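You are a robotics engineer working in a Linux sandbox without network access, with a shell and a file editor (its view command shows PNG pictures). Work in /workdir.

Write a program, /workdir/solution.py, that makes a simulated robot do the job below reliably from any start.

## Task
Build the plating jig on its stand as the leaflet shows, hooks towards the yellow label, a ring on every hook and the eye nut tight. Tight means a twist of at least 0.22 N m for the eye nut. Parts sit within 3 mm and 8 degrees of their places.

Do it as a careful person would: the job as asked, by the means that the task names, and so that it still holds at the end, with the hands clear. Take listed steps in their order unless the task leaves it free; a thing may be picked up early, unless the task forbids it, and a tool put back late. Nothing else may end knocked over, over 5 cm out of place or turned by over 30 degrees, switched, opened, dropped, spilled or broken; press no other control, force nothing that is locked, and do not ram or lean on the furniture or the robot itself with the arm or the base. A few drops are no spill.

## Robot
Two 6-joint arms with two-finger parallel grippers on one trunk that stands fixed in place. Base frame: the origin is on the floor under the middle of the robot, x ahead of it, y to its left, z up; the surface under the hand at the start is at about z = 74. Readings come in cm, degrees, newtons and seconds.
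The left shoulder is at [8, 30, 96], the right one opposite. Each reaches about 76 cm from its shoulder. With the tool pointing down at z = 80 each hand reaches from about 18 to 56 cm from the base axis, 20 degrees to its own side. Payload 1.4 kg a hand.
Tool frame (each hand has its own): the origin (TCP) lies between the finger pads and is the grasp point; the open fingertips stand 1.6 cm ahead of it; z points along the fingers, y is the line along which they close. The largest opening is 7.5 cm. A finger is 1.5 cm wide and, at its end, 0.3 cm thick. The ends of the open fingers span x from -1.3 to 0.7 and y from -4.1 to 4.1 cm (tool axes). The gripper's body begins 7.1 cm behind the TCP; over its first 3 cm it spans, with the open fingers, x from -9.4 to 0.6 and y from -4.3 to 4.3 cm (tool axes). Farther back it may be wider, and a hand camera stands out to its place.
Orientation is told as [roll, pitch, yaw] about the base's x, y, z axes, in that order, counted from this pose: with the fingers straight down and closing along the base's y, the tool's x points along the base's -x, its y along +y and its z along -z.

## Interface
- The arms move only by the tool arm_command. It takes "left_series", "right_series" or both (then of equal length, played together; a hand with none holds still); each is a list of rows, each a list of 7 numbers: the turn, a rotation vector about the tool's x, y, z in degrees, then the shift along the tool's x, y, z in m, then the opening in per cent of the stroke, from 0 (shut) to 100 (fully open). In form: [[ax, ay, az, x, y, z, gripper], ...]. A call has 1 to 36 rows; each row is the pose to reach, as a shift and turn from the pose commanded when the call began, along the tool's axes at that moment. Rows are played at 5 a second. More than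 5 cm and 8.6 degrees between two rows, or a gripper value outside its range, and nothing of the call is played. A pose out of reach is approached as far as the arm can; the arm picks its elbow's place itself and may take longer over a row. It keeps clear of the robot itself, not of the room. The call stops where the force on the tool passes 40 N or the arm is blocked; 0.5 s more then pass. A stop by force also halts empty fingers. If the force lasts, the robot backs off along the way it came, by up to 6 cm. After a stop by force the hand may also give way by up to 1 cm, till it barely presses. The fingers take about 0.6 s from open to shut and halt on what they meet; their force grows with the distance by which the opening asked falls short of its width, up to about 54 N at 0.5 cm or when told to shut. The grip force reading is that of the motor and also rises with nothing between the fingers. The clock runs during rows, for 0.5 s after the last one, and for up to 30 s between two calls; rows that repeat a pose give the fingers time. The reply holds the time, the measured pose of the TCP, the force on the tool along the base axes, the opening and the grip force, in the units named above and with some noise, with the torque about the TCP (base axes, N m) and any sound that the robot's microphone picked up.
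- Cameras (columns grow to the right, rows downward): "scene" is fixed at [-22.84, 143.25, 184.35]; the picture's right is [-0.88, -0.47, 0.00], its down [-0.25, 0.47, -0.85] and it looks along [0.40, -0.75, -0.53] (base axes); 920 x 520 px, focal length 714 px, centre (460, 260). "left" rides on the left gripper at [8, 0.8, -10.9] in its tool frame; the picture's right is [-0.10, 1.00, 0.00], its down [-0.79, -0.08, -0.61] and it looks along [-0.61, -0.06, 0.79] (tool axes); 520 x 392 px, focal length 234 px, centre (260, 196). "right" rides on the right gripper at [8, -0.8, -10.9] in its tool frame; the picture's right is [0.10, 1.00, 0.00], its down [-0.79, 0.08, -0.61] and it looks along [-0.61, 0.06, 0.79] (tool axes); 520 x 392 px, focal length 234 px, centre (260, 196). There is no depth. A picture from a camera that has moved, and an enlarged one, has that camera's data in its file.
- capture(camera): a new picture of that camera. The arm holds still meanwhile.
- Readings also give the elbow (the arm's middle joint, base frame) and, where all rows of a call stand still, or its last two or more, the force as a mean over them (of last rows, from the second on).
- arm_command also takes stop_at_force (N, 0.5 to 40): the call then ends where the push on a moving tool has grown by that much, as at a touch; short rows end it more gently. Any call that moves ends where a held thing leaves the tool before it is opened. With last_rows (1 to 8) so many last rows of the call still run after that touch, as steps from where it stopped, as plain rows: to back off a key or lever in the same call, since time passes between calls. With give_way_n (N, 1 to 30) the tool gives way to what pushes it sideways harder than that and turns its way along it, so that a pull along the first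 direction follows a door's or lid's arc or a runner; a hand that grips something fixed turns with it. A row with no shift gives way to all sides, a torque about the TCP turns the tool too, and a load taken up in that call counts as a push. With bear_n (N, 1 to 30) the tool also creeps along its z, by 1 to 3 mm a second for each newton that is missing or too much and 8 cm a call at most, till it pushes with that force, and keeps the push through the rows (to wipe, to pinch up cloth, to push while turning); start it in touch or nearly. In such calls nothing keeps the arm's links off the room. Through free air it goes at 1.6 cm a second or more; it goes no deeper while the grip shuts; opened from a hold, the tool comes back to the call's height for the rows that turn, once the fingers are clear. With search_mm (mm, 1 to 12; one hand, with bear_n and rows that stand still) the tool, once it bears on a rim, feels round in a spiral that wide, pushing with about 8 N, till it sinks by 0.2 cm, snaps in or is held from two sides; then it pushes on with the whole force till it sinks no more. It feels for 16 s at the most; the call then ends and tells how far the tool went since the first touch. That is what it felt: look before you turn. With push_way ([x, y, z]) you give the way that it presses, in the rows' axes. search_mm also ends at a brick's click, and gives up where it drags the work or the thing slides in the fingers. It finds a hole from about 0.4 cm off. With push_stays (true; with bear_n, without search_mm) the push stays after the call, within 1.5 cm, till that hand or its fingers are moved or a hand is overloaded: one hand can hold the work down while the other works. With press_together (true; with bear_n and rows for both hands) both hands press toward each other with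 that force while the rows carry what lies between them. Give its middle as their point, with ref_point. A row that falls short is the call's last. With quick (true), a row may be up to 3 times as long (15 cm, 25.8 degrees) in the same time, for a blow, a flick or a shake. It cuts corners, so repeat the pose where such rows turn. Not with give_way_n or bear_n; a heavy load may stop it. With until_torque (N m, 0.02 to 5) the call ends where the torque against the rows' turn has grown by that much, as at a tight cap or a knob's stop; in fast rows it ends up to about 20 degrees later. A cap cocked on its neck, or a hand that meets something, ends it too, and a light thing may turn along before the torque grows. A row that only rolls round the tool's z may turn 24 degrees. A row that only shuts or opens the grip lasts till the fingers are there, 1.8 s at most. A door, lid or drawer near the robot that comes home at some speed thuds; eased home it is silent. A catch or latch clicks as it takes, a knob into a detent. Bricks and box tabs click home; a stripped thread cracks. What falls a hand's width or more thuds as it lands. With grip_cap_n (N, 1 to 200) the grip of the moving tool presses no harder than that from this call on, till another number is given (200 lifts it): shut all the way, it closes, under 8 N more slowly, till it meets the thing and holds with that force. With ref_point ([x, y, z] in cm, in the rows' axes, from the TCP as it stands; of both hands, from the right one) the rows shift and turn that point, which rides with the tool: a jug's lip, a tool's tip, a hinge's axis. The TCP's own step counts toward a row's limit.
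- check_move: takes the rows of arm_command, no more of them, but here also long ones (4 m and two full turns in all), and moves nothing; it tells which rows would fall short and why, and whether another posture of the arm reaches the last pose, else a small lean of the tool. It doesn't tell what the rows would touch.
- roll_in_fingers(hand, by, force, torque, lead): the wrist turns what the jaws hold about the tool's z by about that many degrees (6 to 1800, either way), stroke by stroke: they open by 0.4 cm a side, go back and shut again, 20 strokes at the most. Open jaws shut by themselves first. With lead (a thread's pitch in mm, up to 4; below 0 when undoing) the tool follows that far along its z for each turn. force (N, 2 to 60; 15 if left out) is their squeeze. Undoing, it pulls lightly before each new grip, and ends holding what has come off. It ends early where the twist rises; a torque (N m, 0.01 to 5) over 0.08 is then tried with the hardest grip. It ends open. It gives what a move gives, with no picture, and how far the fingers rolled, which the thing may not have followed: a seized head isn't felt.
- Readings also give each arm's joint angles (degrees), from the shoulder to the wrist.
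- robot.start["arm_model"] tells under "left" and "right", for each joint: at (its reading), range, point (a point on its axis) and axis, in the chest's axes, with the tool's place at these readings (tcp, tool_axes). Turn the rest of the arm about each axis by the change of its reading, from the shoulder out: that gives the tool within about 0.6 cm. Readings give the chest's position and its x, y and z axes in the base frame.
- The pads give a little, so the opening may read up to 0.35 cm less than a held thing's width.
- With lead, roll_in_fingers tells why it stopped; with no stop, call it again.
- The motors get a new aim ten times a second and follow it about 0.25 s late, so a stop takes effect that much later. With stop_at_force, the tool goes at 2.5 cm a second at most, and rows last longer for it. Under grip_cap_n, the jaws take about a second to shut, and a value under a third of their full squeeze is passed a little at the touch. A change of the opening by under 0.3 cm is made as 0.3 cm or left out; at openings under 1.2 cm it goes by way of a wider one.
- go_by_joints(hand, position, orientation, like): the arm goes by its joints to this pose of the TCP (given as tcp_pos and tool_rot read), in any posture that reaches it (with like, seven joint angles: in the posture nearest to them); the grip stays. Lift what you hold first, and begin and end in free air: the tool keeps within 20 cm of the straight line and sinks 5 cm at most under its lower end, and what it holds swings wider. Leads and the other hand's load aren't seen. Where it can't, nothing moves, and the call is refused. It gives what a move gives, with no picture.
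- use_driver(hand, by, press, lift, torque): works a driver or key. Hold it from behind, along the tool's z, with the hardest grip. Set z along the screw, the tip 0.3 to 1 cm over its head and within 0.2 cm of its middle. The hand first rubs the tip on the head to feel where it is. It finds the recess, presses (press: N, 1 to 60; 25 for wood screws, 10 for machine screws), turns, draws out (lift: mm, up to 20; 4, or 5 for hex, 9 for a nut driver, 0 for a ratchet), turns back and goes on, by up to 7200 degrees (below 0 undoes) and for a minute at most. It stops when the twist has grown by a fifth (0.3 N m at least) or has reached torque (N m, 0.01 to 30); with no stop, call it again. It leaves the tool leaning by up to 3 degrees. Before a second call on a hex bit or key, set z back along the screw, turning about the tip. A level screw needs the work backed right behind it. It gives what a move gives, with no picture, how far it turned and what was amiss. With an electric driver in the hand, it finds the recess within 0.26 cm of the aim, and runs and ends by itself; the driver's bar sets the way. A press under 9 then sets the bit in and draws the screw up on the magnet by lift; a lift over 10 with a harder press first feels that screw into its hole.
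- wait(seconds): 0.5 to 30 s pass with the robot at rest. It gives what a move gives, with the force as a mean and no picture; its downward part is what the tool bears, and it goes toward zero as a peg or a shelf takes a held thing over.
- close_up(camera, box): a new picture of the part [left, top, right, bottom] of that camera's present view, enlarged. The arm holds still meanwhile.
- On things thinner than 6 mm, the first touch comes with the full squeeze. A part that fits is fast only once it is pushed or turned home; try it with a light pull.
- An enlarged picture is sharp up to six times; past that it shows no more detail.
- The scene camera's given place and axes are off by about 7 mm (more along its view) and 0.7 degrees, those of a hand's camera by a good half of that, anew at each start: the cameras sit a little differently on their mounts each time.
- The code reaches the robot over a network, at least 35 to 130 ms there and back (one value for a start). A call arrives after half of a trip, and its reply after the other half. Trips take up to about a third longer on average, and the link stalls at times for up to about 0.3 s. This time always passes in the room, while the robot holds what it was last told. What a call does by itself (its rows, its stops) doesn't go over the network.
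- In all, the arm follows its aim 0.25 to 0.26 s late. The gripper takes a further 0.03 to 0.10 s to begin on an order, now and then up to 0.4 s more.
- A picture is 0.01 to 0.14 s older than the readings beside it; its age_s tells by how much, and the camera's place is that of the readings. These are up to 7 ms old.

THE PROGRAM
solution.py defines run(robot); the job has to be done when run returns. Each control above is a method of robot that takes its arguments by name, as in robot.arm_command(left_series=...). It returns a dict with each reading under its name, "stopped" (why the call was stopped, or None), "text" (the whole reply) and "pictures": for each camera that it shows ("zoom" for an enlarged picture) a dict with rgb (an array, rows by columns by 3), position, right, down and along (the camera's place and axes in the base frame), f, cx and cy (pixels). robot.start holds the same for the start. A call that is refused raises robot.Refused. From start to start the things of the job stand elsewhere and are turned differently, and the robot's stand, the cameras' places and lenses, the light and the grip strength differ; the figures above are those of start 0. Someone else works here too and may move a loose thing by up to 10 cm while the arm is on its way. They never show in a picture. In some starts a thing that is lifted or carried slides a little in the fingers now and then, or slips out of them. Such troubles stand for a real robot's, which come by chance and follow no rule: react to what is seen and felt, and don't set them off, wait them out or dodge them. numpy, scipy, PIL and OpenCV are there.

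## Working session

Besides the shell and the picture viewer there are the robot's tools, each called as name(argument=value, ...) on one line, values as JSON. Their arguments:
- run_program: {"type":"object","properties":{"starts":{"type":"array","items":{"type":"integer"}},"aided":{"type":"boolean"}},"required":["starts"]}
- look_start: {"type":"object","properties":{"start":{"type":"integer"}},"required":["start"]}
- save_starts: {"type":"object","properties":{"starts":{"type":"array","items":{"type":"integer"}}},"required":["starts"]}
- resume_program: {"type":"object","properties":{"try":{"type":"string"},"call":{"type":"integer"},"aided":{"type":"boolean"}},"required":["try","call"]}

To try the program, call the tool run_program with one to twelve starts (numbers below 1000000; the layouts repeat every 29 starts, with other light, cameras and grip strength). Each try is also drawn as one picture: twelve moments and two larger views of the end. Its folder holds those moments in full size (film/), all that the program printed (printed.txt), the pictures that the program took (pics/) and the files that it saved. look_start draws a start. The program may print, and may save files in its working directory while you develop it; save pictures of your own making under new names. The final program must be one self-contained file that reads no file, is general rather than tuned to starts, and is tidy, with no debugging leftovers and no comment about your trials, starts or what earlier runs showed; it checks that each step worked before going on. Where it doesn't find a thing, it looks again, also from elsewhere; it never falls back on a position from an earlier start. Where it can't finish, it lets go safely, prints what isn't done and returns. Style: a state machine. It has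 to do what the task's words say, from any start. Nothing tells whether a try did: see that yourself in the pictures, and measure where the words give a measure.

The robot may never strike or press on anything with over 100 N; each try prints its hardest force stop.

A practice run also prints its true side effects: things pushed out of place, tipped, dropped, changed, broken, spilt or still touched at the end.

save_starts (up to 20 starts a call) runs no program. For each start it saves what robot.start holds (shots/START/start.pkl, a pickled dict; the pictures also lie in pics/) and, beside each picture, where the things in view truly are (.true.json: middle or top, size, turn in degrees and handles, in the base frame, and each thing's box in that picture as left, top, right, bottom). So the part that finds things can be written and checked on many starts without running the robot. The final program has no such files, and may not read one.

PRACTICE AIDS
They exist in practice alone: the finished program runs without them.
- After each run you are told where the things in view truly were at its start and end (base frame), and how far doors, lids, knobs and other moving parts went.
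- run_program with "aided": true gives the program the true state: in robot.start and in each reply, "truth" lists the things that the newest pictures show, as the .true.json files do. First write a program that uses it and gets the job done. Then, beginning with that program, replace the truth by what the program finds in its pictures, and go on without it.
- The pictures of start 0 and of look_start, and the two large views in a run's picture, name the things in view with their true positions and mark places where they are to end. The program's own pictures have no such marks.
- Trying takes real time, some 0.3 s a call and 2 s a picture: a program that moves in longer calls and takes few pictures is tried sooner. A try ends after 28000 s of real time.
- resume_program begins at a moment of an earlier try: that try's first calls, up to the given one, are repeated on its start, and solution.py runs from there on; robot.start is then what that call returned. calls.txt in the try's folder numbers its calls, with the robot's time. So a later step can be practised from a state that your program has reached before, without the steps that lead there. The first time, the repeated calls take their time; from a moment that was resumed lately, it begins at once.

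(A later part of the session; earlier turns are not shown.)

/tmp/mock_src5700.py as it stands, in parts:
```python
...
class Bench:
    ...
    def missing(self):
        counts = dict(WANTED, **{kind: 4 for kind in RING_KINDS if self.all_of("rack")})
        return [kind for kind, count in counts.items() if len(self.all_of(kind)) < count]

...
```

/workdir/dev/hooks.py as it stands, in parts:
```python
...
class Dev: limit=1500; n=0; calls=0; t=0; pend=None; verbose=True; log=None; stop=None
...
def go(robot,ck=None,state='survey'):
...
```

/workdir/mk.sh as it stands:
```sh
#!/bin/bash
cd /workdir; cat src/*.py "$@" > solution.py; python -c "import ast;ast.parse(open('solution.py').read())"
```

```bash
cd /workdir; sed -n 300,600p src/g_job.py
```

```text
        self.lower(0, 0.3, 0.4)
        return self.release

    def on_post(self, rise):
        """The tool's pose when the part is so high above its berth."""
        return self.plan.berth.base() @ shift(z=rise) @ self.goal @ inverse(self.plan.thing.T)

    def lower(self, rise, pace, tolerance):
        """Lowers the part; where it catches, stirs it with more and more pressure."""
        hand, T = self.plan.hand, self.on_post(rise)
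        hand.line(T, pace, free=False)
        for radius, press in ((0.15, 0.7), (0.25, 1.5), (0.35, 2.0), (0.2, 4.0)):
            if hand.miss(T)[2] > tolerance:
                hand.stir_round(T, radius, press)
        if hand.miss(T)[2] > tolerance:
            raise Trouble(f"the {self.plan.thing.kind} does not go down the post")

    def watch_hook(self, whole_bar=False):
        """Looks at bar and ring, first from the front; says for each look whether they showed."""
        _, ring, _, _, berth = self.plan
        bar, seen = berth.anchor, []
        points = np.vstack([ring.corners(), carry(berth.place(), ring.shape.corners)])
        for hand in self.watchers(points, (-40, 40), (8, 40)):
            if whole_bar:
                self.bench.look(hand, [bar.parent, bar], bar.corners())
            seen.append(self.bench.look(hand, [bar, ring], points, 2.5))
        return np.array(seen, bool)

    def way_over_hook(self):
        """The way in, but with the hook aimed at the middle of what the fingers leave open of the ring."""
        way, ring = self.way_in(), self.plan.thing
        outward = unit(self.goal[:3, :3] @ (carry(inverse(ring.T), (0, 0, 1.2)) * [0, 1, 1]))
        return shift(*np.outer([0.3, 0.3, 0.3, 0.15, 0], self.plan.berth.base()[:3, :3] @ outward).T) @ way

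    def hang(self):
        """Slips the ring over its hook and looks whether it is round it."""
        hand, ring, _, _, berth = self.plan
        bar = berth.anchor
        bar.stir(0.8)
        ring.stir(0.2)
        if not self.watch_hook(whole_bar=True).any(0).all():
            raise Trouble(f"the {ring.kind} does not show before its hook")
        way = self.way_over_hook()
        self.bench.make_room(hand, way)
        self.escape = [way[0]]
        hand.line(way[1], 0.15)
        hand.settle(way[1], -1.2 * berth.base()[:3, 0], np.array([0.5, 0.25, 0.25]))
        self.escape = [way[2], way[0]]
        hand.trace(np.concatenate([between(hand.pose(), way[2]), between(way[2], way[3])]), 0.1, free=False)
        bar.stir(0.8)
        ring.stir(0.4)
        seen = self.watch_hook().any(0).all()
        x, y, z = (inverse(berth.base() @ berth.dip) @ ring.world())[:3, 3]
        if not seen or x < -0.65 or math.hypot(y, z) > 1.2:
            raise Trouble(f"the {ring.kind} did not go over its hook")
        return self.seat

    def straighten(self):
        """A ring that hung askew has been gripped again; this lifts it off the hook's dip, to seat it anew."""
        hand, ring, _, _, berth = self.plan
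        berth.thing, seen = None, inverse(berth.base()) @ ring.world()
        self.goal = berth.goals[np.argmin([apart(seen, goal)[1] for goal in berth.goals] + 30 * berth.costs)]
        self.escape = list(self.way_over_hook()[[3, 2, 0]])
        hand.line(shift(z=0.6) @ self.way_in()[-1], 0.1, free=False)
        self.bench.look(hand, [berth.anchor, ring], ring.corners(), 2.5)
        return self.seat

    def seat(self):
        way = self.way_over_hook()
        self.escape = list(way[[3, 2, 0]])
        self.plan.hand.line(way[-1], 0.1, free=False)
        return self.release

    def set_down(self):
        self.plan.thing.stir(0.15)
        self.bench.look(self.plan.hand, [self.plan.thing])
        self.plan.hand.line(self.way_in()[-1], 0.2, free=False)
        return self.release

    def put_aside(self):
        """Sets the held part on a free spot of the table, to take it anew."""
        berth = self.planner.aside(self.plan.hand)
        if berth is None:
            raise Trouble(f"there is no room for the {self.plan.thing.kind}")
        self.plan, self.troubles = self.plan._replace(berth=berth), self.troubles + 1
        return self.bring

    def release(self):
        hand, thing, _, hold, berth = self.plan
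        hand.load, self.escape = None, [hand.pose() @ shift(z=-STAND_OFF)]
        thing.put(berth.anchor, berth.rest, berth.slack)
        hand.grip(hold.width + LET_GO, 3)
        self.back_out()
        return self.check_ring if thing.support() == "bar" else self.check

    def check(self):
        hand, thing, _, _, berth = self.plan
        if not self.bench.look(hand, [thing])[0]:
            thing.lose(thing.world())
            raise Trouble(f"the {thing.kind} does not show where it was put")
        if berth.anchor is not None:
            self.fill(berth, thing)
        return self.choose

    def check_ring(self):
        """A ring counts as hung when it shows from the front; if it hangs askew, it is gripped once more."""
        _, ring, _, _, berth = self.plan
        berth.anchor.stir(0.4)
        self.fill(berth, ring)
        seen = self.watch_hook()[:-1, 1]
        if not (seen.any() or self.seek(ring)):
            ring.lose(ring.world())
            raise Trouble(f"the {ring.kind} is not on its hook")
        turned = np.degrees(rotation_vector(ring.T[:3, :3]))
        if math.hypot(turned[2], turned[0] * (ring.kind == "triangle ring")) > ASKEW and ring.tries["seated"] < 2:
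            ring.tries["seated"] += 1
            self.plan = self.planner.direct([ring], [berth])
            return self.choose if self.plan is None else self.reach
        return self.choose

    def fill(self, berth, thing):
        """Books a part as placed; a bar brings four hooks. The nut counts only once it is tight."""
        if thing.kind != "nut":
            berth.thing, self.troubles, self.searches, self.inspected = thing, 0, 0, False
        if thing.kind == "bar":
            kind = RING_KINDS[sum(each.kind == "bar" and each.thing is not None for each in self.berths) - 1]
            after = self.berths.index(berth) + 1
            self.berths[after:after] = [HookBerth(kind, thing, place) for place in HOOK_PLACES]

    def inspect(self):
        """Looks once more at every ring, as later steps may have knocked one off."""
        hooks = [berth for berth in self.berths if berth.kind in RING_KINDS and berth.thing is not None]
        for berth in sorted(hooks, key=lambda berth: berth.rest[1, 3]):
            ring, sought = berth.thing, berth.thing.lost
            ring.put(berth.anchor, berth.rest, berth.slack)
            berth.anchor.stir(0.4)
            if not self.seek(ring):
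                ring.lose(ring.world())
                ring.sought = sought
        self.inspected = True
        return self.choose

    # ------------------------------------------------------------ the nut

    def round_stud(self, T, degrees):
        """Poses that carry T clockwise round the stud, sinking with the thread."""
        base, angles = self.plan.berth.base(), np.linspace(0, degrees, int(abs(degrees) / 3) + 1)
        return base @ shift(z=-THREAD_LEAD * angles / 360) @ turn("z", -angles) @ inverse(base) @ T

    def stroke(self):
        """Where the next stroke grips the nut's eye, flat or across, and how far it can turn from there."""
        nut, (pitch, middle), sense = self.plan.thing, self.swing, -1 if self.undoing else 1
        unused = (55 + sense * (middle - azimuth_of(nut.world()[:, 0]))) % 90
        eye = carry(self.plan.berth.base(), (0, 0, nut.T[2, 3] + EYE_CENTRE))
        return shift(*eye) @ pointing(middle + sense * (55 - unused), pitch) @ shift(z=-0.2), sense * (100 - unused)

    def face_nut(self):
        """Brings an open hand before the nut on the stud."""
        nut = self.loose("nut")[0]
        hand, *self.swing = self.planner.swing(nut)
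        self.plan = Plan(hand, nut, None, Hold(None, WIDE_GAPE - GAPE, 0), self.next_berths()[0])
        hand.opening = WIDE_GAPE
        self.bench.park(self.bench.other(hand))
        self.bench.travel(hand, self.stroke()[0] @ shift(z=-STAND_OFF))
        self.bench.look(hand, [nut.parent, nut], nut.corners(), 2.5)
        return self.wind

    def twist(self):
        return self.plan.hand.reply[self.plan.hand.side + "_wrist_torque"][2]

    def wind(self):
        """One stroke: the open hand swings back round the nut's eye, grips it and turns it."""
        hand, nut, _, _, berth = self.plan
        hand.anchor()
        hand.line(self.stroke()[0], 1.0)
        self.escape = [hand.pose() @ shift(z=-STAND_OFF)]
        nut.stir(0.4)
        if not self.bench.look(hand, [berth.anchor, nut], nut.corners(), 2.5)[1]:
            nut.lose(nut.world())
            raise Trouble("the nut does not show on the stud")
        T, degrees = self.stroke()
        distance, angle = apart(hand.pose(), T)
        if distance > 0.35 or angle > 5:
            hand.line(T, 0.5)
        else:
            T = shift(*-hand.miss(T)) @ hand.pose()
        if hand.grip(0, 3) < 0.3:
            raise Trouble("the nut is not between the fingers")
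        before = hand.pose()
        ran = hand.trace(self.round_stud(T, degrees), 0.55, free=False, press=1.0,
                         until_torque=0.6 if self.undoing else 0.27)
        self.book_turn(before)
        if not self.undoing and (not ran or self.twist() > np.median(self.idle_twists) + 0.12):
            return self.tighten
        self.idle_twists += [] if self.undoing else [self.twist()]
        hand.grip(WIDE_GAPE, 3)
        self.undoing &= self.wound > -90 and ran
        if self.wound > 8 * 360:
            raise Trouble("the nut does not come tight")
        return self.wind

    def book_turn(self, before):
        """Moves the nut by as much as the hand has turned it."""
        hand, nut, _, _, berth = self.plan
        turned = (azimuth_of(before[:, 1]) - azimuth_of(hand.pose()[:, 1]) + 180) % 360 - 180
        nut.T = berth.rest = shift(z=-THREAD_LEAD * turned / 360) @ nut.T @ turn("z", -turned)
        self.wound += turned
        self.escape = [hand.pose() @ shift(z=-STAND_OFF)]

    def tighten(self):
        """Turns on in small steps and reads the twist, less what the arm's own friction shows as twist."""
        hand, nut, _, _, berth = self.plan
        before, twists = hand.pose(), [0.0]
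        path, spare = hand.solve(self.round_stud(before, 24)[1:])
        for goal in path[np.minimum.accumulate(spare) > 0]:
            hand.steer([goal] * 3, free=False)
            twists.append(self.twist() - np.median(self.idle_twists))
            if twists[-1] > FULL_TWIST or len(twists) > 3 and twists[-1] < max(max(twists) - 0.07, 0.08):
                break
        hand.line(hand.pose(), 0.3, free=False)
        self.book_turn(before)
        hand.grip(WIDE_GAPE, 3)
        if max(twists) < ENOUGH_TWIST - 0.02 * min(nut.tries["firm"], 3):
            nut.tries["firm"] += max(twists) > 0.2
            return self.wind
        if self.wound < 540 and nut.T[2, 3] > NUT_SEAT + 0.25:
            self.undoing = True
            raise Trouble("the nut binds above its seat")
        berth.thing, self.troubles = nut, 0
        self.back_out()
        return self.choose

    # ------------------------------------------------------------ when things go wrong, and the end

    def back_out(self):
        """Leaves a tight place by the poses noted on the way in."""
        while self.escape:
            try:
                self.plan.hand.line(self.escape.pop(0), 0.25, free=False)
            except Trouble as trouble:
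                print(f"backing out: {trouble}")

    def recover(self):
        """Backs out, then goes on with the part if it is still held."""
        if not self.berths:
            return self.survey
        if self.escape and self.plan.hand.load is None:
            self.plan.hand.grip(self.plan.hold.width + GAPE, 3)
        self.back_out()
        self.bench.giver = []
        for hand in self.bench.hands:
            if hand.load is not None:
                hand.grip(0)
                self.plan = Plan(hand, hand.load, None, hand.hold, self.plan.berth)
                return self.bring if hand.hold.lifts else self.release
        return self.choose

    def finish(self):
        """Lets go of what is still held, takes the hands clear and tells what is not done."""
        self.bench.giver = []
        for hand in self.bench.hands:
            try:
                if hand.load is not None:
                    height, hand.load = hand.load.corners()[:, 2].min() - TABLE, None
                    hand.line(shift(z=-height) @ hand.pose(), 0.2, free=False, stop_at_force=20)
                    hand.grip(hand.hold.width + GAPE, 3)
                self.bench.park(hand)
            except Trouble as trouble:
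                print(f"the {hand.side} hand is not clear: {trouble}")
        left = Counter(berth.kind for berth in self.berths if berth.thing is None or berth.thing.lost)
        if not self.berths:
            print("Not done: nothing is built, as the stand or the leaflet was not found.")
        elif left:
            print("Not done:", ", ".join(f"{count} x {kind}" for kind, count in left.items()))
        else:
            print("The jig is built.")


def run(robot):
    Builder(robot).run()
```

```bash
cd /workdir; cat dev/hooks.py; cat dev/mock.py
```

```text
# ================= practice hooks =================
import pickle, time, os, sys, traceback, types
np.set_printoptions(precision=2, suppress=True, linewidth=200)
class OutOfTime(BaseException): pass
import signal
def _alarm(*a): raise OutOfTime()
try: signal.signal(signal.SIGVTALRM,_alarm);signal.setitimer(signal.ITIMER_VIRTUAL,900)
except Exception: pass
class Dev: limit=1500; n=0; calls=0; t=0; pend=None; verbose=True; log=None; stop=None
def six(T): return step_of(T)*[1,1,1,57.296,57.296,57.296]
def say(*a):
    if Dev.log is None: Dev.log=open('log.txt','w')
    print(f'[{Dev.t:.0f}s c{Dev.calls}]',*a,flush=True,file=Dev.log)
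_print=print
def print(*a,**k):
    if 'file' not in k: say('!!',*a);_print(f'[{Dev.t:.0f}s]',*a,flush=True)
    else: _print(*a,**k)
class Spy:
    def __init__(s,robot): s.r=robot;s.start=robot.start;s.Refused=robot.Refused
    def __getstate__(s): return {}
    def __getattr__(s,name):
        if name.startswith('__') or name=='r': raise AttributeError(name)
        f=getattr(s.r,name)
        def call(**kw):
            if Dev.t>Dev.limit or Dev.calls>Dev.limit*1.2 or time.process_time()>900: raise OutOfTime()
            r=f(**kw);Dev.calls+=1;Dev.t=r.get('time',Dev.t)
            if r.get('stopped'): say('STOPPED',r['stopped'])
            for line in r.get('text','').split('\n'):
                if any(w in line.lower() for w in('sound','heard','microphone','out of reach')): say('  >>',line)
            return r
        return call
def flush_picture():
    if Dev.pend is None: return
    view,name,marks=Dev.pend;Dev.pend=None
    im=np.ascontiguousarray(view.rgb[:,:,::-1].astype(np.uint8))
    for px,col in marks:
        for p in px: cv2.rectangle(im,(int(p[0]),int(p[1])),(int(p[0]),int(p[1])+1),col,-1)
    cv2.imwrite(name,np.ascontiguousarray(im[::-1,::-1]),[1,88])
_picture=Hand.picture
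def picture(self,box=None):
    flush_picture();v=_picture(self,box);Dev.n+=1;v.n=Dev.n;v.side=self.side;v.call=Dev.calls;Dev.pend=(v,f'o{Dev.n:03d}.jpg',[]);return v
Hand.picture=picture
_fit=Bench.fit
def fit(self,view,thing,*a,**k):
    if self.surveyed and getattr(Dev,'keep',0):
        view.refresh();T=thing.world()
        pickle.dump(dict(call=view.call,n=view.n,kind=thing.kind,camera=view.camera,cast=view.cast,T=T,prior=self.belief.relative(thing,view.frame,T[:3,3])[1],slack=thing.slack,
            things=[(t.kind,t.world()) for t in self.things if t is not thing and not t.lost],hands=[(h.width,h.frames(h.joints)) for h in self.hands],held=any(h.load is thing for h in self.hands)),open('fits.pkl','ab'))
    r=_fit(self,view,thing,*a,**k);f=thing.last_fit
    if r is not None:
        if Dev.pend and Dev.pend[0] is view:
            view.refresh();Dev.pend[2].append((view.project(outline(view,thing.shape,thing.world(),self.hiders(thing),7)[0]),(255,0,255) if r else (0,0,255)))
    if Dev.verbose and (self.surveyed or (thing.kind not in RING_KINDS and r is not None)): say(f'  p{view.n} {view.side[0]} f{view.focal:.0f} {thing.kind} {"ok" if r else "NO"} q{f.quality:.2f} n{f.count} s{f.surprise:.0f}',f.step*[1,1,1,57.3,57.3,57.3])
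    return r
Bench.fit=fit
_steer=Hand.steer
def steer(self,goals,free=True,**o):
    before=self.joints.copy();r=_steer(self,goals,free,**o);T=self.frames(goals[-1])[-1]
    pickle.dump(dict(side=self.side,call=Dev.calls,state=getattr(Dev,'state',''),ran=r,free=free,goals=np.array(goals),before=before,aim=self.aim.copy(),reading=self.reading.copy(),joints=self.joints.copy(),heading=self.heading.copy(),lag=self.lag.copy(),
        load=self.load and (self.load.kind,self.load.T),ft=self.reply[self.side+'_ft_force']+self.reply[self.side+'_wrist_torque']),open('moves.pkl','ab'))
    say(f'  mv {self.side[0]} {len(goals)} at',self.pose()[:3,3],'miss',self.miss(T),f'{apart(self.pose(),T)[1]:.1f} F',self.reply[self.side+'_ft_force'],'w',self.width);return r
Hand.steer=steer
_grip=Hand.grip
def grip(self,*a,**k):
    r=_grip(self,*a,**k);say('  grip',a,r,self.reply[self.side+'_grasp_force']);return r
Hand.grip=grip
def report(bench):
    for t in bench.things:
        if t.kind not in RING_KINDS: say(t.kind,six(t.world()),'LOST'*t.lost)
    for h in bench.hands: say(h.side,h.linkage.offsets,six(h.base.T),'lag',h.lag.T.ravel(),'cast',h.cast)
def checkpoint(b,name):
    m=types.ModuleType(__name__);m.__dict__.update(globals());old=sys.modules.get(__name__);sys.modules[__name__]=m
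    for h in b.bench.hands: h.reply={k:v for k,v in h.reply.items() if k!='pictures'}
    pickle.dump((b,Dev.calls,Dev.n),open(name,'wb'))
    if old is not None: sys.modules[__name__]=old
class Unp(pickle.Unpickler):
    def find_class(s,mod,name): return globals()[name] if name in globals() and not mod.startswith(('numpy','scipy','builtins','collections')) else super().find_class(mod,name)
def restore(name,robot):
    b,Dev.calls,Dev.n=Unp(open(name,'rb')).load()
    for h in b.bench.hands: h.robot=robot
    for t in b.bench.things: t.shape=SHAPES[t.kind]
    return b
def traced(name):
    f=getattr(Builder,name)
    def g(self):
        say(f'== {name}',f'cpu {time.process_time():.0f}');Dev.state=name
        if name in('choose',):
            checkpoint(self,f'ck{Dev.calls:04d}.pkl')
            if not getattr(Dev,'rep',0): Dev.rep=1;report(self.bench)
            if getattr(Dev,'only',None): self.berths=[b for k,b in enumerate(self.berths) if k in Dev.only];Dev.only=None
            if Dev.stop and Dev.stop(self): return None
        r=f(self)
        if r is not None and r.__name__=='reach':
            p=self.plan;say('  plan',p.hand.side,p.thing.kind,p.thing.world()[:3,3],'z',(p.thing.world()@p.grasp)[:3,2],'cost %.2f'%p.hold.cost,'w',p.hold.width,'to',(p.berth.base()@p.berth.rest)[:3,3])
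        return r
    g.__name__=name;setattr(Builder,name,g)
for _n in 'survey search choose give_up reach grasp pull offer part_hands bring thread hang straighten seat set_down put_aside release check check_ring face_nut wind tighten inspect recover finish'.split():
    if hasattr(Builder,_n): traced(_n)
def go(robot,ck=None,state='survey'):
    try:
        robot=Spy(robot);b=Builder(robot) if ck is None else restore(ck,robot)
        if state!='survey': b.survey=getattr(b,state)
        b.run()
        report(b.bench)
    except OutOfTime: _print('OUT OF TIME')
    finally: flush_picture()
# offline dry run: ideal arms, no pictures.  usage: [F=failure rate] [V=1] python dev/mock.py layouts...
import sys,glob,pickle,time,os
src=''.join(open(f).read() for f in sorted(glob.glob('/workdir/src/*.py')))
open('/tmp/mock_src%d.py'%os.getpid(),'w').write(src)
exec(compile(src,'/tmp/mock_src%d.py'%os.getpid(),'exec'))
np.set_printoptions(precision=1,suppress=True,linewidth=200)
LAY=pickle.load(open('/workdir/dev/lay.pkl','rb'));START=pickle.load(open('/workdir/shots/0/start.pkl','rb'))
V=int(os.environ.get('V',0));F=float(os.environ.get('F',0));NOISE=float(os.environ.get('N',0))
class R:
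    start=START
    class Refused(Exception):pass
class M: t=0;pics=0;b=None;state='';worst={};rng=None
def play(self,aims,**o):
    aims=np.array(aims);M.t+=len(aims)/5+0.7
    b=M.b.bench;p=M.b.plan
    out=[p.thing] if p is not None and M.state not in('reach','bring') else []
    g=b.giver;near=M.state=='part_hands' or (M.state=='recover')
    c=b.clearance(self,aims,left_out=out,opening=self.width if self.opening==0 else self.opening,alone=near).min()
    if c<M.worst.get(M.state,(0.0,))[0]: M.worst[M.state]=(round(c,2),p and p.thing.kind[:2])
    self.aim=self.joints=self.reading=aims[-1].copy();self.linkage.read(self.joints)
    self.width=self.opening if self.opening>0 else p.hold.width
    tight=M.b.wound>1150
    self.reply={'stopped':None,'text':'',self.side+'_wrist_torque':[0,0,0.5 if tight else 0.1]}
    if self.load is not None and M.rng.random()<F/4: self.width=0;self.check_load()
    return not(o.get('until_torque') and tight)
SOFTNESS[:]=0;Hand.play=play;Hand.learn_lag=lambda *a:None;Hand.anchor=lambda s:None
def look(self,hand,things,*a,**k):
    M.pics+=1
    for t in things:
        if NOISE and t.parent is hand.tool and M.state=='grasp': t.T=nudge(NOISE*M.rng.normal(size=6)*([.15,.03,.15,.06,.06,.04] if t.kind in RING_KINDS else [.1,.02,.1,.01,.03,.01]))@t.T
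        if F and t.support()=='bar' and M.state=='check_ring' and M.rng.random()<0.1: t.T=t.T@turn('z',10)
    return [M.rng.random()>=F for t in things]
Bench.look=look;Bench.fit_fingers=lambda *a:None
def scan(self,hand,points,fallen):
    M.pics+=1
    for kind in self.missing():
        if M.rng.random()<0.5:
            t=Thing(self.belief,kind,None,shift(*points.mean(0)),ON_TABLE);t.lost=True
            rests=resting(kind,True);rest=rests[M.rng.integers(len(rests)) if kind!='bar' else 0]
            sp=M.b.planner.free_spots(t,5,rest);t.put(None,sp[-1],ON_TABLE);self.things.append(t)
            if V: print('   found',kind,t.T[:3,3],t.T[:3,2])
Bench.scan=scan
def stand_of(l): r=min(LAY[l]['large ring']);return np.array([r[0]+13.1,r[1]+22.2])
def build(l,seed):
    rng=M.rng=np.random.default_rng(seed)
    b=M.b=Builder(R());be=b.bench;s=stand_of(l)
    for h in be.hands:
        h.lag[:]=0;h.aim=h.joints=h.reading=PARKED.copy();h.linkage.read(h.joints)
        if NOISE: h.base.T=h.base.T@nudge(rng.normal(size=6)*[.4,.4,.4,.008,.008,.008]);h.linkage.offsets=rng.normal(size=6)*[1,.7,1,1.5,1.5,2];h.linkage.read(h.joints)
    def add(kind,x,y,yaw):
        t=Thing(be.belief,kind,None,shift(x,y,TABLE)@turn('z',yaw)@resting(kind)[0],ON_TABLE);be.things.append(t);return t
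    add('stand',*s,0);rack=add('rack',*(s+[-6.8,-30]),0)
    be.things+=[Thing(be.belief,k,rack,T,IN_SLOT) for k,T in RING_SLOTS]
    add('leaflet',*(s+([13.5,-rng.uniform(15,28)] if seed%2 else [12,-17])),0 if seed%2 else -20)
    for x,y,a in LAY[l]['hook bar']:
        T=shift(x,y)@turn('z',a+90)@shift(1.15);add('bar',T[0,3],T[1,3],a+90)
    for x,y,a in LAY[l]['spacer tube']: add('tube',x,y,a)
    spots=[np.array(t[:2])-stand_of(k) for k in range(28) for t in LAY[k]['spacer tube']]+[(-24,-32),(-23,-43),(-20,-20)]*6
    for kind in ['tube']*(3-len(LAY[l]['spacer tube']))+['bar']*(3-len(LAY[l]['hook bar']))+['washer','nut']:
        for _ in range(999):
            p=s+spots[rng.integers(len(spots))] if kind!='bar' else s+[rng.uniform(-25,10),rng.uniform(25,40)]
            pts=np.array([[*p,TABLE+0.7]]) if kind!='bar' else np.array([[p[0],p[1]+d,TABLE+.7] for d in(-12,-6,0,6,12)])
            if p[0]>23 and min(sh.distance(carry(inverse(T),pts)).min() for sh,T in be.solids())>4:break
        add(kind,*p,rng.uniform(0,360)*(kind!='bar'))
    b.begin();b.survey=b.choose;return b
def traced(name):
    f=getattr(Builder,name)
    def g(self):
        M.state=name;t=time.process_time()
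        try: r=f(self)
        finally: M.cpu[name]=M.cpu.get(name,0)+time.process_time()-t
        if name in('put_aside','give_up','search'): M.seq.append('<'+name+'>')
        if r is not None and r.__name__=='reach':
            p=self.plan;tag={'offer':'=','check_ring':'^'}.get(name,'')+p.hand.side[0].upper()+p.thing.kind[:2]+('' if p.berth.anchor else '~' if p.hold.lifts else '>');M.seq.append(tag)
            if V: print(tag,p.thing.world()[:3,3],(p.thing.world()@p.grasp)[:3,2],p.hold.cost,p.berth.place()[:3,3],'t',round(M.t))
            if len(M.seq)>90: return None
        return r
    g.__name__=name;setattr(Builder,name,g)
for n in 'search choose give_up reach grasp pull offer part_hands bring thread hang straighten seat set_down put_aside release check check_ring face_nut wind tighten inspect recover finish'.split(): traced(n)
if __name__=='__main__':
  for a in sys.argv[1:]:
    l,_,seed=a.partition(':');l=int(l);M.t=M.pics=0;M.worst={};M.cpu={};M.seq=[]
    b=build(l,int(seed or l));print('---',l,stand_of(l));b.run()
    print(' '.join(M.seq),'| t',round(M.t),'pics',M.pics,M.worst,{k:round(v) for k,v in M.cpu.items() if v>3},flush=True)
```

```bash
cd /workdir; cat dev/off.py; cat /tmp/g2.py; ls runs | tail -8; grep -n "rack" runs/019_start0/log.txt | head; head -60 runs/019_start0/log.txt
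```

```text
import sys,glob,pickle,json,os,time
src=''.join(open(f).read() for f in sorted(glob.glob('/workdir/src/*.py')))
open('/tmp/off_src.py','w').write(src);exec(compile(src,'/tmp/off_src.py','exec'))
sys.path.insert(0,'/workdir');from mont import mont
np.set_printoptions(precision=2,suppress=True,linewidth=200)
def records(run,name='fits.pkl'):
    f=open(f'/workdir/runs/{run}/{name}','rb');out=[]
    while 1:
        try: out.append(pickle.load(f))
        except EOFError: return out
class Fr:
    def __init__(s,T): s.T=T
    def world(s): return s.T
def view_of(run,r):
    f=sorted(glob.glob(f'/workdir/runs/{run}/pics/*.png'),key=lambda f:int(os.path.basename(f).split('_')[0]))[r['n']+2];j=json.load(open(f[:-3]+'json'))
    return View(dict(rgb=cv2.imread(f)[:,:,::-1],f=j['f'],cx=j['cx'],cy=j['cy']),Fr(r['camera']),r['cast'])
def others_of(r):
    o=[(SHAPES[k],T) for k,T in r['things']]
    for w,fr in r['hands']: o+=[(hand_shape(round(w,1)),fr[-1])]+[(s,fr[k]) for k,s in LINK_SHAPES.items()]
    return o
def draw(v,shape,T,others,col=(255,0,255),im=None,gap=6):
    im=np.ascontiguousarray(v.rgb[:,:,::-1].astype(np.uint8)) if im is None else im
    for p in v.project(outline(v,shape,T,others,gap)[0]): cv2.rectangle(im,(int(p[0]-.5),int(p[1]-.5)),(int(p[0]+.5),int(p[1]+.5)),col,-1)
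    return im
def crop(v,im,shape,T,size=260):
    p=v.project(carry(T,shape.corners));c=(p.max(0)+p.min(0))/2;h=min(np.ptp(p,axis=0).max()/2+15,200)
    M=np.array([[-size/2/h,0,size/2+c[0]*size/2/h],[0,-size/2/h,size/2+c[1]*size/2/h]]);return cv2.warpAffine(im,M,(size,size),flags=cv2.INTER_LINEAR)
exec(open('/workdir/dev/off.py').read())
run=sys.argv[1];mode=sys.argv[2];share=float(sys.argv[3]);ims=[];labs=[];qs=[];t0=time.time()
for r in records(run):
    if r['kind'] not in RING_KINDS: continue
    st='held' if r['held'] else 'hung' if r['T'][2,3]>79 else 'rack'
    if st not in mode: continue
    v=view_of(run,r);sh=SHAPES[r['kind']];o=others_of(r);T=r['T'];B=np.kron(np.eye(2),T[:3,:3])
    f=Fit(v,sh,T,o,r['prior']+share**2*B@r['slack']@B.T);qs.append(f.quality)
    ims.append(crop(v,draw(v,sh,f.pose,o),sh,f.pose,230));labs.append(f"{r['n']} q{f.quality:.2f} s{f.surprise:.0f}")
print(len(ims),np.mean(qs),(time.time()-t0)/len(ims))
mont(ims[:48],'/workdir/v/a.png',8,1,labs)
018_start15
018_start20
018_start23
019_start0
019_start13
019_start20
019_start23
019_start5
43:[33s c30] rack [ 53.49 -21.58  73.98   0.11  -0.    -0.9 ] 
[0s c0] == survey cpu 1
[2s c1]   mv l 7 at [ 32.02  30.43 103.21] miss [ 0.32 -0.04  0.24] 0.5 F [-1.4, 0.0, -1.3] w 7.51
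[5s c2]   mv l 10 at [ 19.    37.19 104.4 ] miss [ 0.15 -0.24  0.15] 1.6 F [1.1, -1.9, 2.1] w 7.51
[7s c3]   mv r 7 at [ 31.71 -30.2  102.22] miss [-0.03  0.05  0.01] 0.1 F [-0.4, 0.3, -2.7] w 7.51
[10s c4]   mv r 10 at [ 18.73 -37.58 104.35] miss [-0.13 -0.17  0.1 ] 0.9 F [-0.4, 0.6, 1.4] w 7.51
[14s c5]   mv l 13 at [ 33.05  26.75 102.45] miss [-0.03  0.03 -0.04] 0.2 F [-3.2, 0.4, -2.3] w 7.51
[14s c6]   p1 l f234 stand ok q0.90 n86 s15 [ 2.15 -2.66 -2.83 -0.8   2.6  -4.61]
[14s c6]   p1 l f234 leaflet ok q0.74 n70 s1 [ 0.2  -1.41  0.    0.37  0.9   1.35]
[14s c7]   p2 l f1168 tube ok q1.00 n84 s8 [ 0.32 -2.01  0.56  0.2   0.41  4.73]
[14s c8]   p3 l f1159 tube ok q0.97 n104 s3 [-0.32 -0.64  0.2   0.52  0.19  0.14]
[14s c9]   p4 l f1168 tube ok q0.98 n61 s4 [ 1.1  -1.97  0.2  -0.05 -0.2   1.29]
[14s c10]   p5 l f763 bar ok q0.99 n170 s1 [-0.45  0.05 -0.11  0.1   0.22 -0.37]
[14s c11]   p6 l f1168 nut NO q0.17 n87 s1 [ -0.47   0.12  -0.03   0.02   0.27 -12.75]
[14s c12]   p7 l f1159 nut NO q0.23 n91 s1 [ 0.25 -1.18  0.1  -0.1  -0.37  3.39]
[14s c13]   p8 l f1168 nut NO q0.16 n90 s3 [ 0.2   1.79 -0.17  0.09  0.21 26.13]
[14s c14]   p9 l f1168 washer ok q0.98 n45 s1 [-0.94  0.15 -0.    0.01 -0.01 -0.83]
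[18s c16]   mv l 6 at [34.05 19.24 98.97] miss [ 0.15 -0.1   0.02] 0.4 F [-3.0, 0.9, -2.5] w 7.51
[18s c17]   p11 l f234 stand ok q0.87 n86 s2 [ 0.01 -0.17 -0.03 -0.69  0.42 -0.25]
[18s c17]   p11 l f234 bar ok q1.00 n54 s1 [ 0.2   0.04  0.07  0.09  0.08 -0.09]
[18s c20]   p14 l f1168 nut ok q0.75 n110 s6 [-0.17  0.45  0.43 -0.09  0.28 12.19]
[23s c21]   mv l 12 at [ 24.26  32.84 105.06] miss [-0.06  0.04  0.04] 0.2 F [2.2, 0.2, 1.7] w 7.51
[23s c22]   p15 l f234 stand ok q0.89 n105 s3 [ 0.56  0.71  0.2   0.29 -0.34  0.09]
[23s c23]   p16 l f721 bar ok q0.99 n202 s4 [ 0.14  0.13 -0.3  -0.22 -0.13  0.46]
[23s c24]   p17 l f944 bar ok q0.92 n208 s1 [ 0.04 -0.01 -0.09 -0.06  0.01  0.56]
[26s c25]   mv l 8 at [ 41.99  39.01 102.25] miss [ 0.03  0.18 -0.2 ] 0.4 F [-3.2, -1.9, -2.2] w 7.51
[26s c26]   p18 l f234 stand ok q0.76 n126 s2 [ 0.33  0.19  0.24  0.2  -0.48  1.08]
[26s c26]   p18 l f234 bar ok q0.88 n40 s1 [-0.15 -0.23 -0.1   0.02  0.15 -0.53]
[26s c26]   p18 l f234 bar ok q1.00 n83 s1 [ 0.06 -0.06 -0.14 -0.1  -0.08 -0.01]
[26s c27]   p19 l f234 stand ok q0.74 n125 s0 [ 0.03 -0.   -0.   -0.02 -0.07  0.24]
[26s c27]   p19 l f234 bar ok q0.88 n41 s0 [ 0.02  0.01 -0.02  0.02  0.05  0.03]
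[26s c27]   p19 l f234 bar ok q1.00 n83 s0 [ 0.01  0.01 -0.03  0.   -0.01  0.01]
[30s c28]   mv l 11 at [ 19.33  38.34 105.2 ] miss [-0.19  0.25  0.15] 0.7 F [0.2, 0.2, 1.1] w 7.51
[33s c29]   mv r 13 at [ 33.67 -22.77 102.34] miss [-0.03 -0.02 -0.17] 0.2 F [-3.6, -0.6, -3.8] w 7.51
[33s c30]   p20 r f234 stand ok q0.91 n58 s3 [-0.24  2.91 -0.77  0.89  0.69  0.1 ]
[33s c30] == choose cpu 4
[33s c30] stand [60.51  8.64 74.02  0.06 -0.09  0.88] 
[33s c30] leaflet [ 77.33 -14.64  74.15  -0.11   0.26  -6.72] 
[33s c30] tube [42.33 -6.37 77.01  0.02 -0.08 50.59] 
[33s c30] tube [47.82 22.05 77.01  0.07 -0.07 82.59] 
[33s c30] tube [67.44 -5.47 77.02  0.05 -0.07 71.1 ] 
[33s c30] bar [73.77 36.81 73.99  0.07  0.06 50.26] 
[33s c30] washer [  45.43    5.81   74.25    0.02   -0.   -171.58] 
[33s c30] rack [ 53.49 -21.58  73.98   0.11  -0.    -0.9 ] 
[33s c30] nut [ 35.4  -21.91  74.03   0.01   0.04 -65.28] 
[33s c30] bar [ 38.47  34.85  73.99  -0.02   0.01 -11.49] 
[33s c30] bar [  51.21   41.08   73.98   -0.01    0.02 -170.26] 
[33s c30] left [ 0.45  0.93 -1.09 -2.7   0.1   1.23] [ 5.55 30.72 95.6   0.37 -1.16 -0.2 ] lag [ 0.24 -0.06  0.17 -0.13 -0.08  0.13  1.01  0.94  0.89  0.87  0.95  1.06] cast [-0.01 -0.   -0.05]
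[33s c30] right [-0.91 -0.37 -0.3   0.71  1.09 -1.42] [  5.9  -30.7   96.41   0.32  -0.31  -0.41] lag [ 0.05  0.06 -0.2   0.16  0.07  0.07  0.93  1.    1.16  1.11  0.97  0.96] cast [-0.03 -0.05  0.07]
[33s c30]   plan left tube [42.33 -6.37 77.01] z [-0.05 -0.85 -0.53] cost 0.00 w 2.8 to [60.5   8.64 78.42]
[33s c30] == reach cpu 4
[39s c31]   mv l 22 at [42.42 -2.21 80.99] miss [-0.15  0.02 -0.12] 0.4 F [-4.0, 1.2, 1.5] w 4.81
[39s c32]   p21 l f689 tube ok q1.00 n146 s1 [-0.08 -0.33 -0.08 -0.09 -0.21 -0.06]
[39s c32] == grasp cpu 5
[41s c33]   mv l 5 at [42.25 -4.5  79.87] miss [-0.04 -0.01  0.1 ] 0.4 F [-3.5, 2.1, 1.2] w 4.81
[41s c34]   p22 l f598 tube ok q1.00 n146 s1 [ 0.   -0.11 -0.   -0.2  -0.15  1.54]
[43s c35]   mv l 6 at [42.33 -5.89 79.15] miss [ 0.17 -0.11  0.17] 0.6 F [-2.1, 2.3, 1.8] w 4.81
[46s c36]   mv l 9 at [42.19 -5.86 79.03] miss [ 0.02 -0.1   0.05] 0.3 F [-2.8, 3.0, 2.4] w 4.81
[47s c37]   grip (0, 4) 2.66 53.9
[49s c38]   mv l 6 at [42.08 -5.88 81.91] miss [-0.1 -0.  -0.1] 0.2 F [-0.8, 0.6, -1.8] w 2.66
[49s c39]   p23 l f542 tube ok q0.99 n111 s1 [-0.03 -0.06 -0.01 -0.78  0.22 -0.07]
```

```bash
cd /workdir; cat > dev/x6.py <<'E'
def run(robot):
    Dev.keep=1;Dev.limit=1700
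    Dev.stop=lambda b: Dev.t<150 and b.bench.missing() and not any(x.thing for x in b.berths)
    go(robot)
E
./mk.sh dev/hooks.py dev/x6.py
cat > dev/pslog.sh <<'E'
#!/bin/bash
for i in $(seq 1 ${1:-120}); do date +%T; free -m | sed -n 2p; ps -eo pid,pcpu,rss,cputime,cmd --sort=-rss | head -16 | cut -c1-120; sleep 30; done
E
chmod +x dev/pslog.sh; nohup dev/pslog.sh 100 > /tmp/ps.log 2>&1 &
cd /workdir; cp -r src /tmp/src_a; (OMP_NUM_THREADS=1 V=1 N=1 nohup nice timeout 1500 python dev/mock.py 23 8 10 28 5 24 7 12 15 16 22 25 26 27 11 > /tmp/m1.log 2>&1 &) ; sleep 2
```

```text
(no output)
```

run_program(starts=[87,100,107,88])

```text
start 87: the program ran to its end; ended at 721 s after 387 calls; force stops 2, the hardest at 40 N; side effects: none; picture: runs/020_start87/film.png
truly, at the start (base frame, cm): spacer tube middle [46.6, 21.9, 77.0], turned 49.0 degrees; hook bar middle [36.0, 34.7, 74.8], turned -101.0 degrees; large ring middle [46.4, -13.7, 77.4], turned -90.0 degrees; large ring middle [50.2, -13.7, 77.4], turned -90.0 degrees; large ring middle [54.4, -13.7, 77.4], turned -90.0 degrees; large ring middle [59.0, -13.7, 77.4], turned -90.0 degrees; spacer tube middle [66.3, -5.4, 77.0], turned -152.0 degrees; hook bar middle [50.9, 41.0, 74.8], turned 101.0 degrees; triangle ring middle [46.2, -21.5, 77.1], turned -90.0 degrees; triangle ring middle [50.4, -21.5, 77.1], turned -90.0 degrees; triangle ring middle [54.6, -21.5, 77.1], turned -90.0 degrees; triangle ring middle [58.8, -21.5, 77.1], turned -90.0 degrees; spacer tube middle [41.3, -6.6, 77.0], turned 170.0 degrees; hook bar middle [71.5, 35.9, 74.8], turned -39.0 degrees; small ring middle [46.0, -29.3, 76.7], turned -90.0 degrees; small ring middle [50.2, -29.3, 76.7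], turned -90.0 degrees
truly, at the end (base frame, cm): spacer tube middle [46.6, 21.9, 77.0], turned 49.0 degrees; hook bar middle [58.4, 8.5, 82.4], turned -90.0 degrees; large ring middle [46.4, -13.7, 77.4], turned -90.0 degrees; large ring middle [50.2, -13.7, 77.4], turned -90.0 degrees; large ring middle [54.4, -13.7, 77.4], turned -90.0 degrees; large ring middle [59.0, -13.7, 77.4], turned -90.0 degrees; spacer tube middle [66.3, -5.4, 77.0], turned -152.0 degrees; hook bar middle [36.7, -2.3, 74.8], turned -88.0 degrees; triangle ring middle [46.2, -21.5, 77.1], turned -90.0 degrees; triangle ring middle [50.4, -21.5, 77.1], turned -90.0 degrees; triangle ring middle [54.6, -21.5, 77.1], turned -90.0 degrees; triangle ring middle [58.8, -21.5, 77.1], turned -90.0 degrees; spacer tube middle [59.5, 8.4, 78.6], turned -95.0 degrees; hook bar middle [71.5, 35.9, 74.8], turned -39.0 degrees; small ring middle [46.0, -29.3, 76.7], turned -90.0 degrees; small ring middle [50.2, -29.3, 76.7], turned -90.0 degrees
[248s] thread: the bar does not go down the post
[255s] bring: the bar slipped out
[416s] thread: the bar does not go down the post
[458s] thread: the bar does not go down the post
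[500s] thread: the bar does not go down the post
[547s] thread: the bar does not go down the post
[596s] thread: the bar does not go down the post
[643s] thread: the bar does not go down the post
[688s] thread: the bar does not go down the post
[721s] Not done: 3 x bar, 2 x tube, 1 x washer, 1 x nut

start 100: the program ran to its end; ended at 1324 s after 735 calls; force stops 0; side effects: none; picture: runs/020_start100/film.png
truly, at the start (base frame, cm): spacer tube middle [30.1, -17.4, 77.0], turned 142.0 degrees; hook bar middle [38.2, 36.4, 74.8], turned 90.0 degrees; large ring middle [41.4, -18.7, 77.4], turned -90.0 degrees; large ring middle [45.2, -18.7, 77.4], turned -90.0 degrees; large ring middle [49.4, -18.7, 77.4], turned -90.0 degrees; spacer tube middle [66.5, 5.3, 77.0], turned 57.0 degrees; hook bar middle [48.6, 34.6, 74.8], turned -91.0 degrees; triangle ring middle [41.2, -26.5, 77.1], turned -90.0 degrees; triangle ring middle [45.4, -26.5, 77.1], turned -90.0 degrees; triangle ring middle [49.6, -26.5, 77.1], turned -90.0 degrees; triangle ring middle [53.8, -26.5, 77.1], turned -90.0 degrees; spacer tube middle [35.6, 0.4, 77.0], turned -11.0 degrees; hook bar middle [72.7, 22.5, 74.8], turned 166.0 degrees; small ring middle [41.0, -34.3, 76.7], turned -90.0 degrees; small ring middle [45.2, -34.3, 76.7], turned -90.0 degrees; small ring middle [49.4, -34.3, 76.7], turned -90.0 degrees
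truly, at the end (base frame, cm): spacer tube middle [54.4, 3.5, 78.6], turned -139.0 degrees; hook bar middle [53.4, 3.4, 90.0], turned -86.0 degrees; large ring middle [52.4, -0.6, 80.1], turned -84.0 degrees; large ring middle [50.8, 15.3, 80.1], turned -87.0 degrees; large ring middle [53.1, -8.7, 80.1], turned 94.0 degrees; large ring middle [54.1, -18.7, 77.3], turned -90.0 degrees; spacer tube middle [54.5, 3.5, 93.8], turned 96.0 degrees; hook bar middle [53.4, 3.4, 82.4], turned -85.0 degrees; triangle ring middle [50.9, 15.6, 87.5], turned -86.0 degrees; triangle ring middle [52.9, -8.7, 88.1], turned -86.0 degrees; triangle ring middle [51.9, 7.2, 88.1], turned -87.0 degrees; triangle ring middle [53.8, -26.5, 77.1], turned -90.0 degrees; spacer tube middle [54.5, 3.4, 86.2], turned 83.0 degrees; hook bar middle [53.4, 3.4, 97.6], turned -85.0 degrees; small ring middle [52.9, -8.7, 96.0], turned -84.0 degrees; small ring middle [52.4, -0.7, 96.0], turned 93.0 degrees
[187s] hang: the large ring does not show before its hook
[229s] hang: the large ring did not go over its hook
[258s] grasp: the large ring is not between the fingers
[284s] hang: the large ring did not go over its hook
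[378s] reach: the large ring is not as it was seen
[422s] reach: the large ring is not as it was seen
[425s] reach: the large ring is not as it was seen
[440s] grasp: the large ring is not between the fingers
[452s] grasp: the large ring is not between the fingers
[463s] grasp: the large ring is not between the fingers
[475s] grasp: the large ring is not between the fingers
[488s] grasp: the large ring is not between the fingers
[495s] reach: the large ring is not as it was seen
[507s] reach: the large ring does not show before the hand
[646s] reach: the triangle ring does not show before the hand
[755s] reach: the triangle ring is not as it was seen
[758s] reach: the triangle ring is not as it was seen
[768s] going to look: the arm was stopped: None
[780s] reach: the triangle ring does not show before the hand
[793s] reach: the triangle ring does not show before the hand
[1108s] reach: the small ring is not as it was seen
[1197s] grasp: the small ring is not between the fingers
[1212s] grasp: the small ring is not between the fingers
[1238s] reach: the small ring does not show before the hand
[1324s] Not done: 1 x large ring, 1 x triangle ring, 2 x small ring, 1 x washer, 1 x nut

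start 107: the program ran to its end; ended at 769 s after 436 calls; force stops 0; side effects: none; picture: runs/020_start107/film.png
truly, at the start (base frame, cm): spacer tube middle [40.7, 4.0, 77.0], turned -80.0 degrees; hook bar middle [36.5, 40.0, 74.8], turned -79.0 degrees; large ring middle [46.4, -8.7, 77.4], turned -90.0 degrees; large ring middle [50.2, -8.7, 77.4], turned -90.0 degrees; large ring middle [54.4, -8.7, 77.4], turned -90.0 degrees; large ring middle [59.0, -8.7, 77.4], turned -90.0 degrees; spacer tube middle [46.9, 44.4, 77.0], turned 164.0 degrees; hook bar middle [59.5, 27.2, 74.8], turned 1.0 degrees; triangle ring middle [46.2, -16.5, 77.1], turned -90.0 degrees; triangle ring middle [50.4, -16.5, 77.1], turned -90.0 degrees; triangle ring middle [54.6, -16.5, 77.1], turned -90.0 degrees; triangle ring middle [58.8, -16.5, 77.1], turned -90.0 degrees; spacer tube middle [45.9, 2.2, 77.0], turned -1.0 degrees; hook bar middle [74.9, 47.5, 74.8], turned -65.0 degrees; small ring middle [46.0, -24.3, 76.7], turned -90.0 degrees; small ring middle [50.2, -24.3, 76.7], turned -90.0 degrees
truly, at the end (base frame, cm): spacer tube middle [59.5, 13.4, 78.6], turned -22.0 degrees; hook bar middle [58.4, 13.4, 82.4], turned -89.0 degrees; large ring middle [57.0, 25.4, 80.1], turned -87.0 degrees; large ring middle [57.1, 17.4, 80.1], turned -88.0 degrees; large ring middle [57.2, 1.5, 80.2], turned -87.0 degrees; large ring middle [57.2, 9.4, 80.2], turned -90.0 degrees; spacer tube middle [59.5, 13.5, 93.8], turned 173.0 degrees; hook bar middle [58.4, 13.4, 90.0], turned -88.0 degrees; triangle ring middle [57.2, 1.1, 87.5], turned 96.0 degrees; triangle ring middle [56.9, 17.4, 88.1], turned -89.0 degrees; triangle ring middle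 [57.4, 9.3, 88.1], turned -89.0 degrees; triangle ring middle [56.4, 25.0, 87.5], turned -87.0 degrees; spacer tube middle [59.5, 13.4, 86.2], turned 86.0 degrees; hook bar middle [74.9, 47.5, 74.8], turned -65.0 degrees; small ring middle [46.0, -24.3, 76.7], turned -90.0 degrees; small ring middle [50.2, -24.3, 76.7], turned -90.0 degrees
[769s] Not done: 1 x bar, 1 x washer, 1 x nut

start 88: the program ran to its end; ended at 1703 s after 873 calls; force stops 4, the hardest at 54 N; side effects: rack eye is still touched; picture: runs/020_start88/film.png
truly, at the start (base frame, cm): spacer tube middle [43.3, 19.1, 77.0], turned -101.0 degrees; hook bar middle [34.9, 50.9, 74.8], turned -87.0 degrees; large ring middle [41.4, -3.7, 77.4], turned -90.0 degrees; large ring middle [45.2, -3.7, 77.4], turned -90.0 degrees; large ring middle [49.4, -3.7, 77.4], turned -90.0 degrees; large ring middle [54.0, -3.7, 77.4], turned -90.0 degrees; spacer tube middle [31.0, -3.7, 77.0], turned -154.0 degrees; hook bar middle [46.0, 59.0, 74.8], turned 90.0 degrees; triangle ring middle [41.2, -11.5, 77.1], turned -90.0 degrees; triangle ring middle [45.4, -11.5, 77.1], turned -90.0 degrees; triangle ring middle [49.6, -11.5, 77.1], turned -90.0 degrees; triangle ring middle [53.8, -11.5, 77.1], turned -90.0 degrees; spacer tube middle [30.2, 8.4, 77.0], turned -49.0 degrees; hook bar middle [64.9, 48.2, 74.8], turned -135.0 degrees; small ring middle [41.0, -19.3, 76.7], turned -90.0 degrees; small ring middle [45.2, -19.3, 76.7], turned -90.0 degrees
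truly, at the end (base frame, cm): spacer tube middle [54.5, 18.5, 78.6], turned -45.0 degrees; hook bar middle [53.4, 18.4, 82.4], turned -84.0 degrees; large ring middle [53.3, 6.4, 80.1], turned -85.0 degrees; large ring middle [50.5, 30.1, 80.1], turned -85.0 degrees; large ring middle [51.8, 22.3, 80.1], turned -82.0 degrees; large ring middle [52.4, 14.3, 80.1], turned -86.0 degrees; spacer tube middle [54.5, 18.5, 93.8], turned -51.0 degrees; hook bar middle [53.4, 18.6, 90.0], turned -91.0 degrees; triangle ring middle [52.1, 30.9, 87.5], turned -92.0 degrees; triangle ring middle [51.9, 6.2, 87.5], turned 90.0 degrees; triangle ring middle [52.3, 22.6, 88.1], turned -90.0 degrees; triangle ring middle [52.2, 14.6, 88.1], turned -94.0 degrees; spacer tube middle [54.5, 18.5, 86.2], turned 39.0 degrees; hook bar middle [53.4, 18.5, 97.6], turned -87.0 degrees; small ring middle [51.3, 30.4, 96.0], turned -94.0 degrees; small ring middle [52.3, 14.4, 96.0], turned 85.0 degrees
[266s] thread: the bar does not go down the post
[269s] backing out: the bar slipped out
[271s] going to look: the arm was stopped: stopped in row 4 (left hand): the force on the tool passed its limit at 51 N (the readings are from after the stop); the commanded pose is now the measured one
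[274s] going to look: the arm was stopped: stopped in row 5 (left hand): the force on the tool passed its limit at 54 N (the readings are from after the stop); the commanded pose is now the measured one
[293s] grasp: the fingers did not get round the large ring
[360s] grasp: the fingers did not get round the large ring
[411s] hang: the large ring did not go over its hook
[834s] grasp: the triangle ring is not between the fingers
[890s] reach: the triangle ring is not as it was seen
[1047s] grasp: the fingers did not get round the bar
[1202s] hang: a pose is out of reach
[1202s] backing out: a pose is out of reach
[1340s] grasp: the fingers did not get round the small ring
[1355s] grasp: the fingers did not get round the small ring
[1494s] grasp: the fingers did not get round the washer
OUT OF TIME
```

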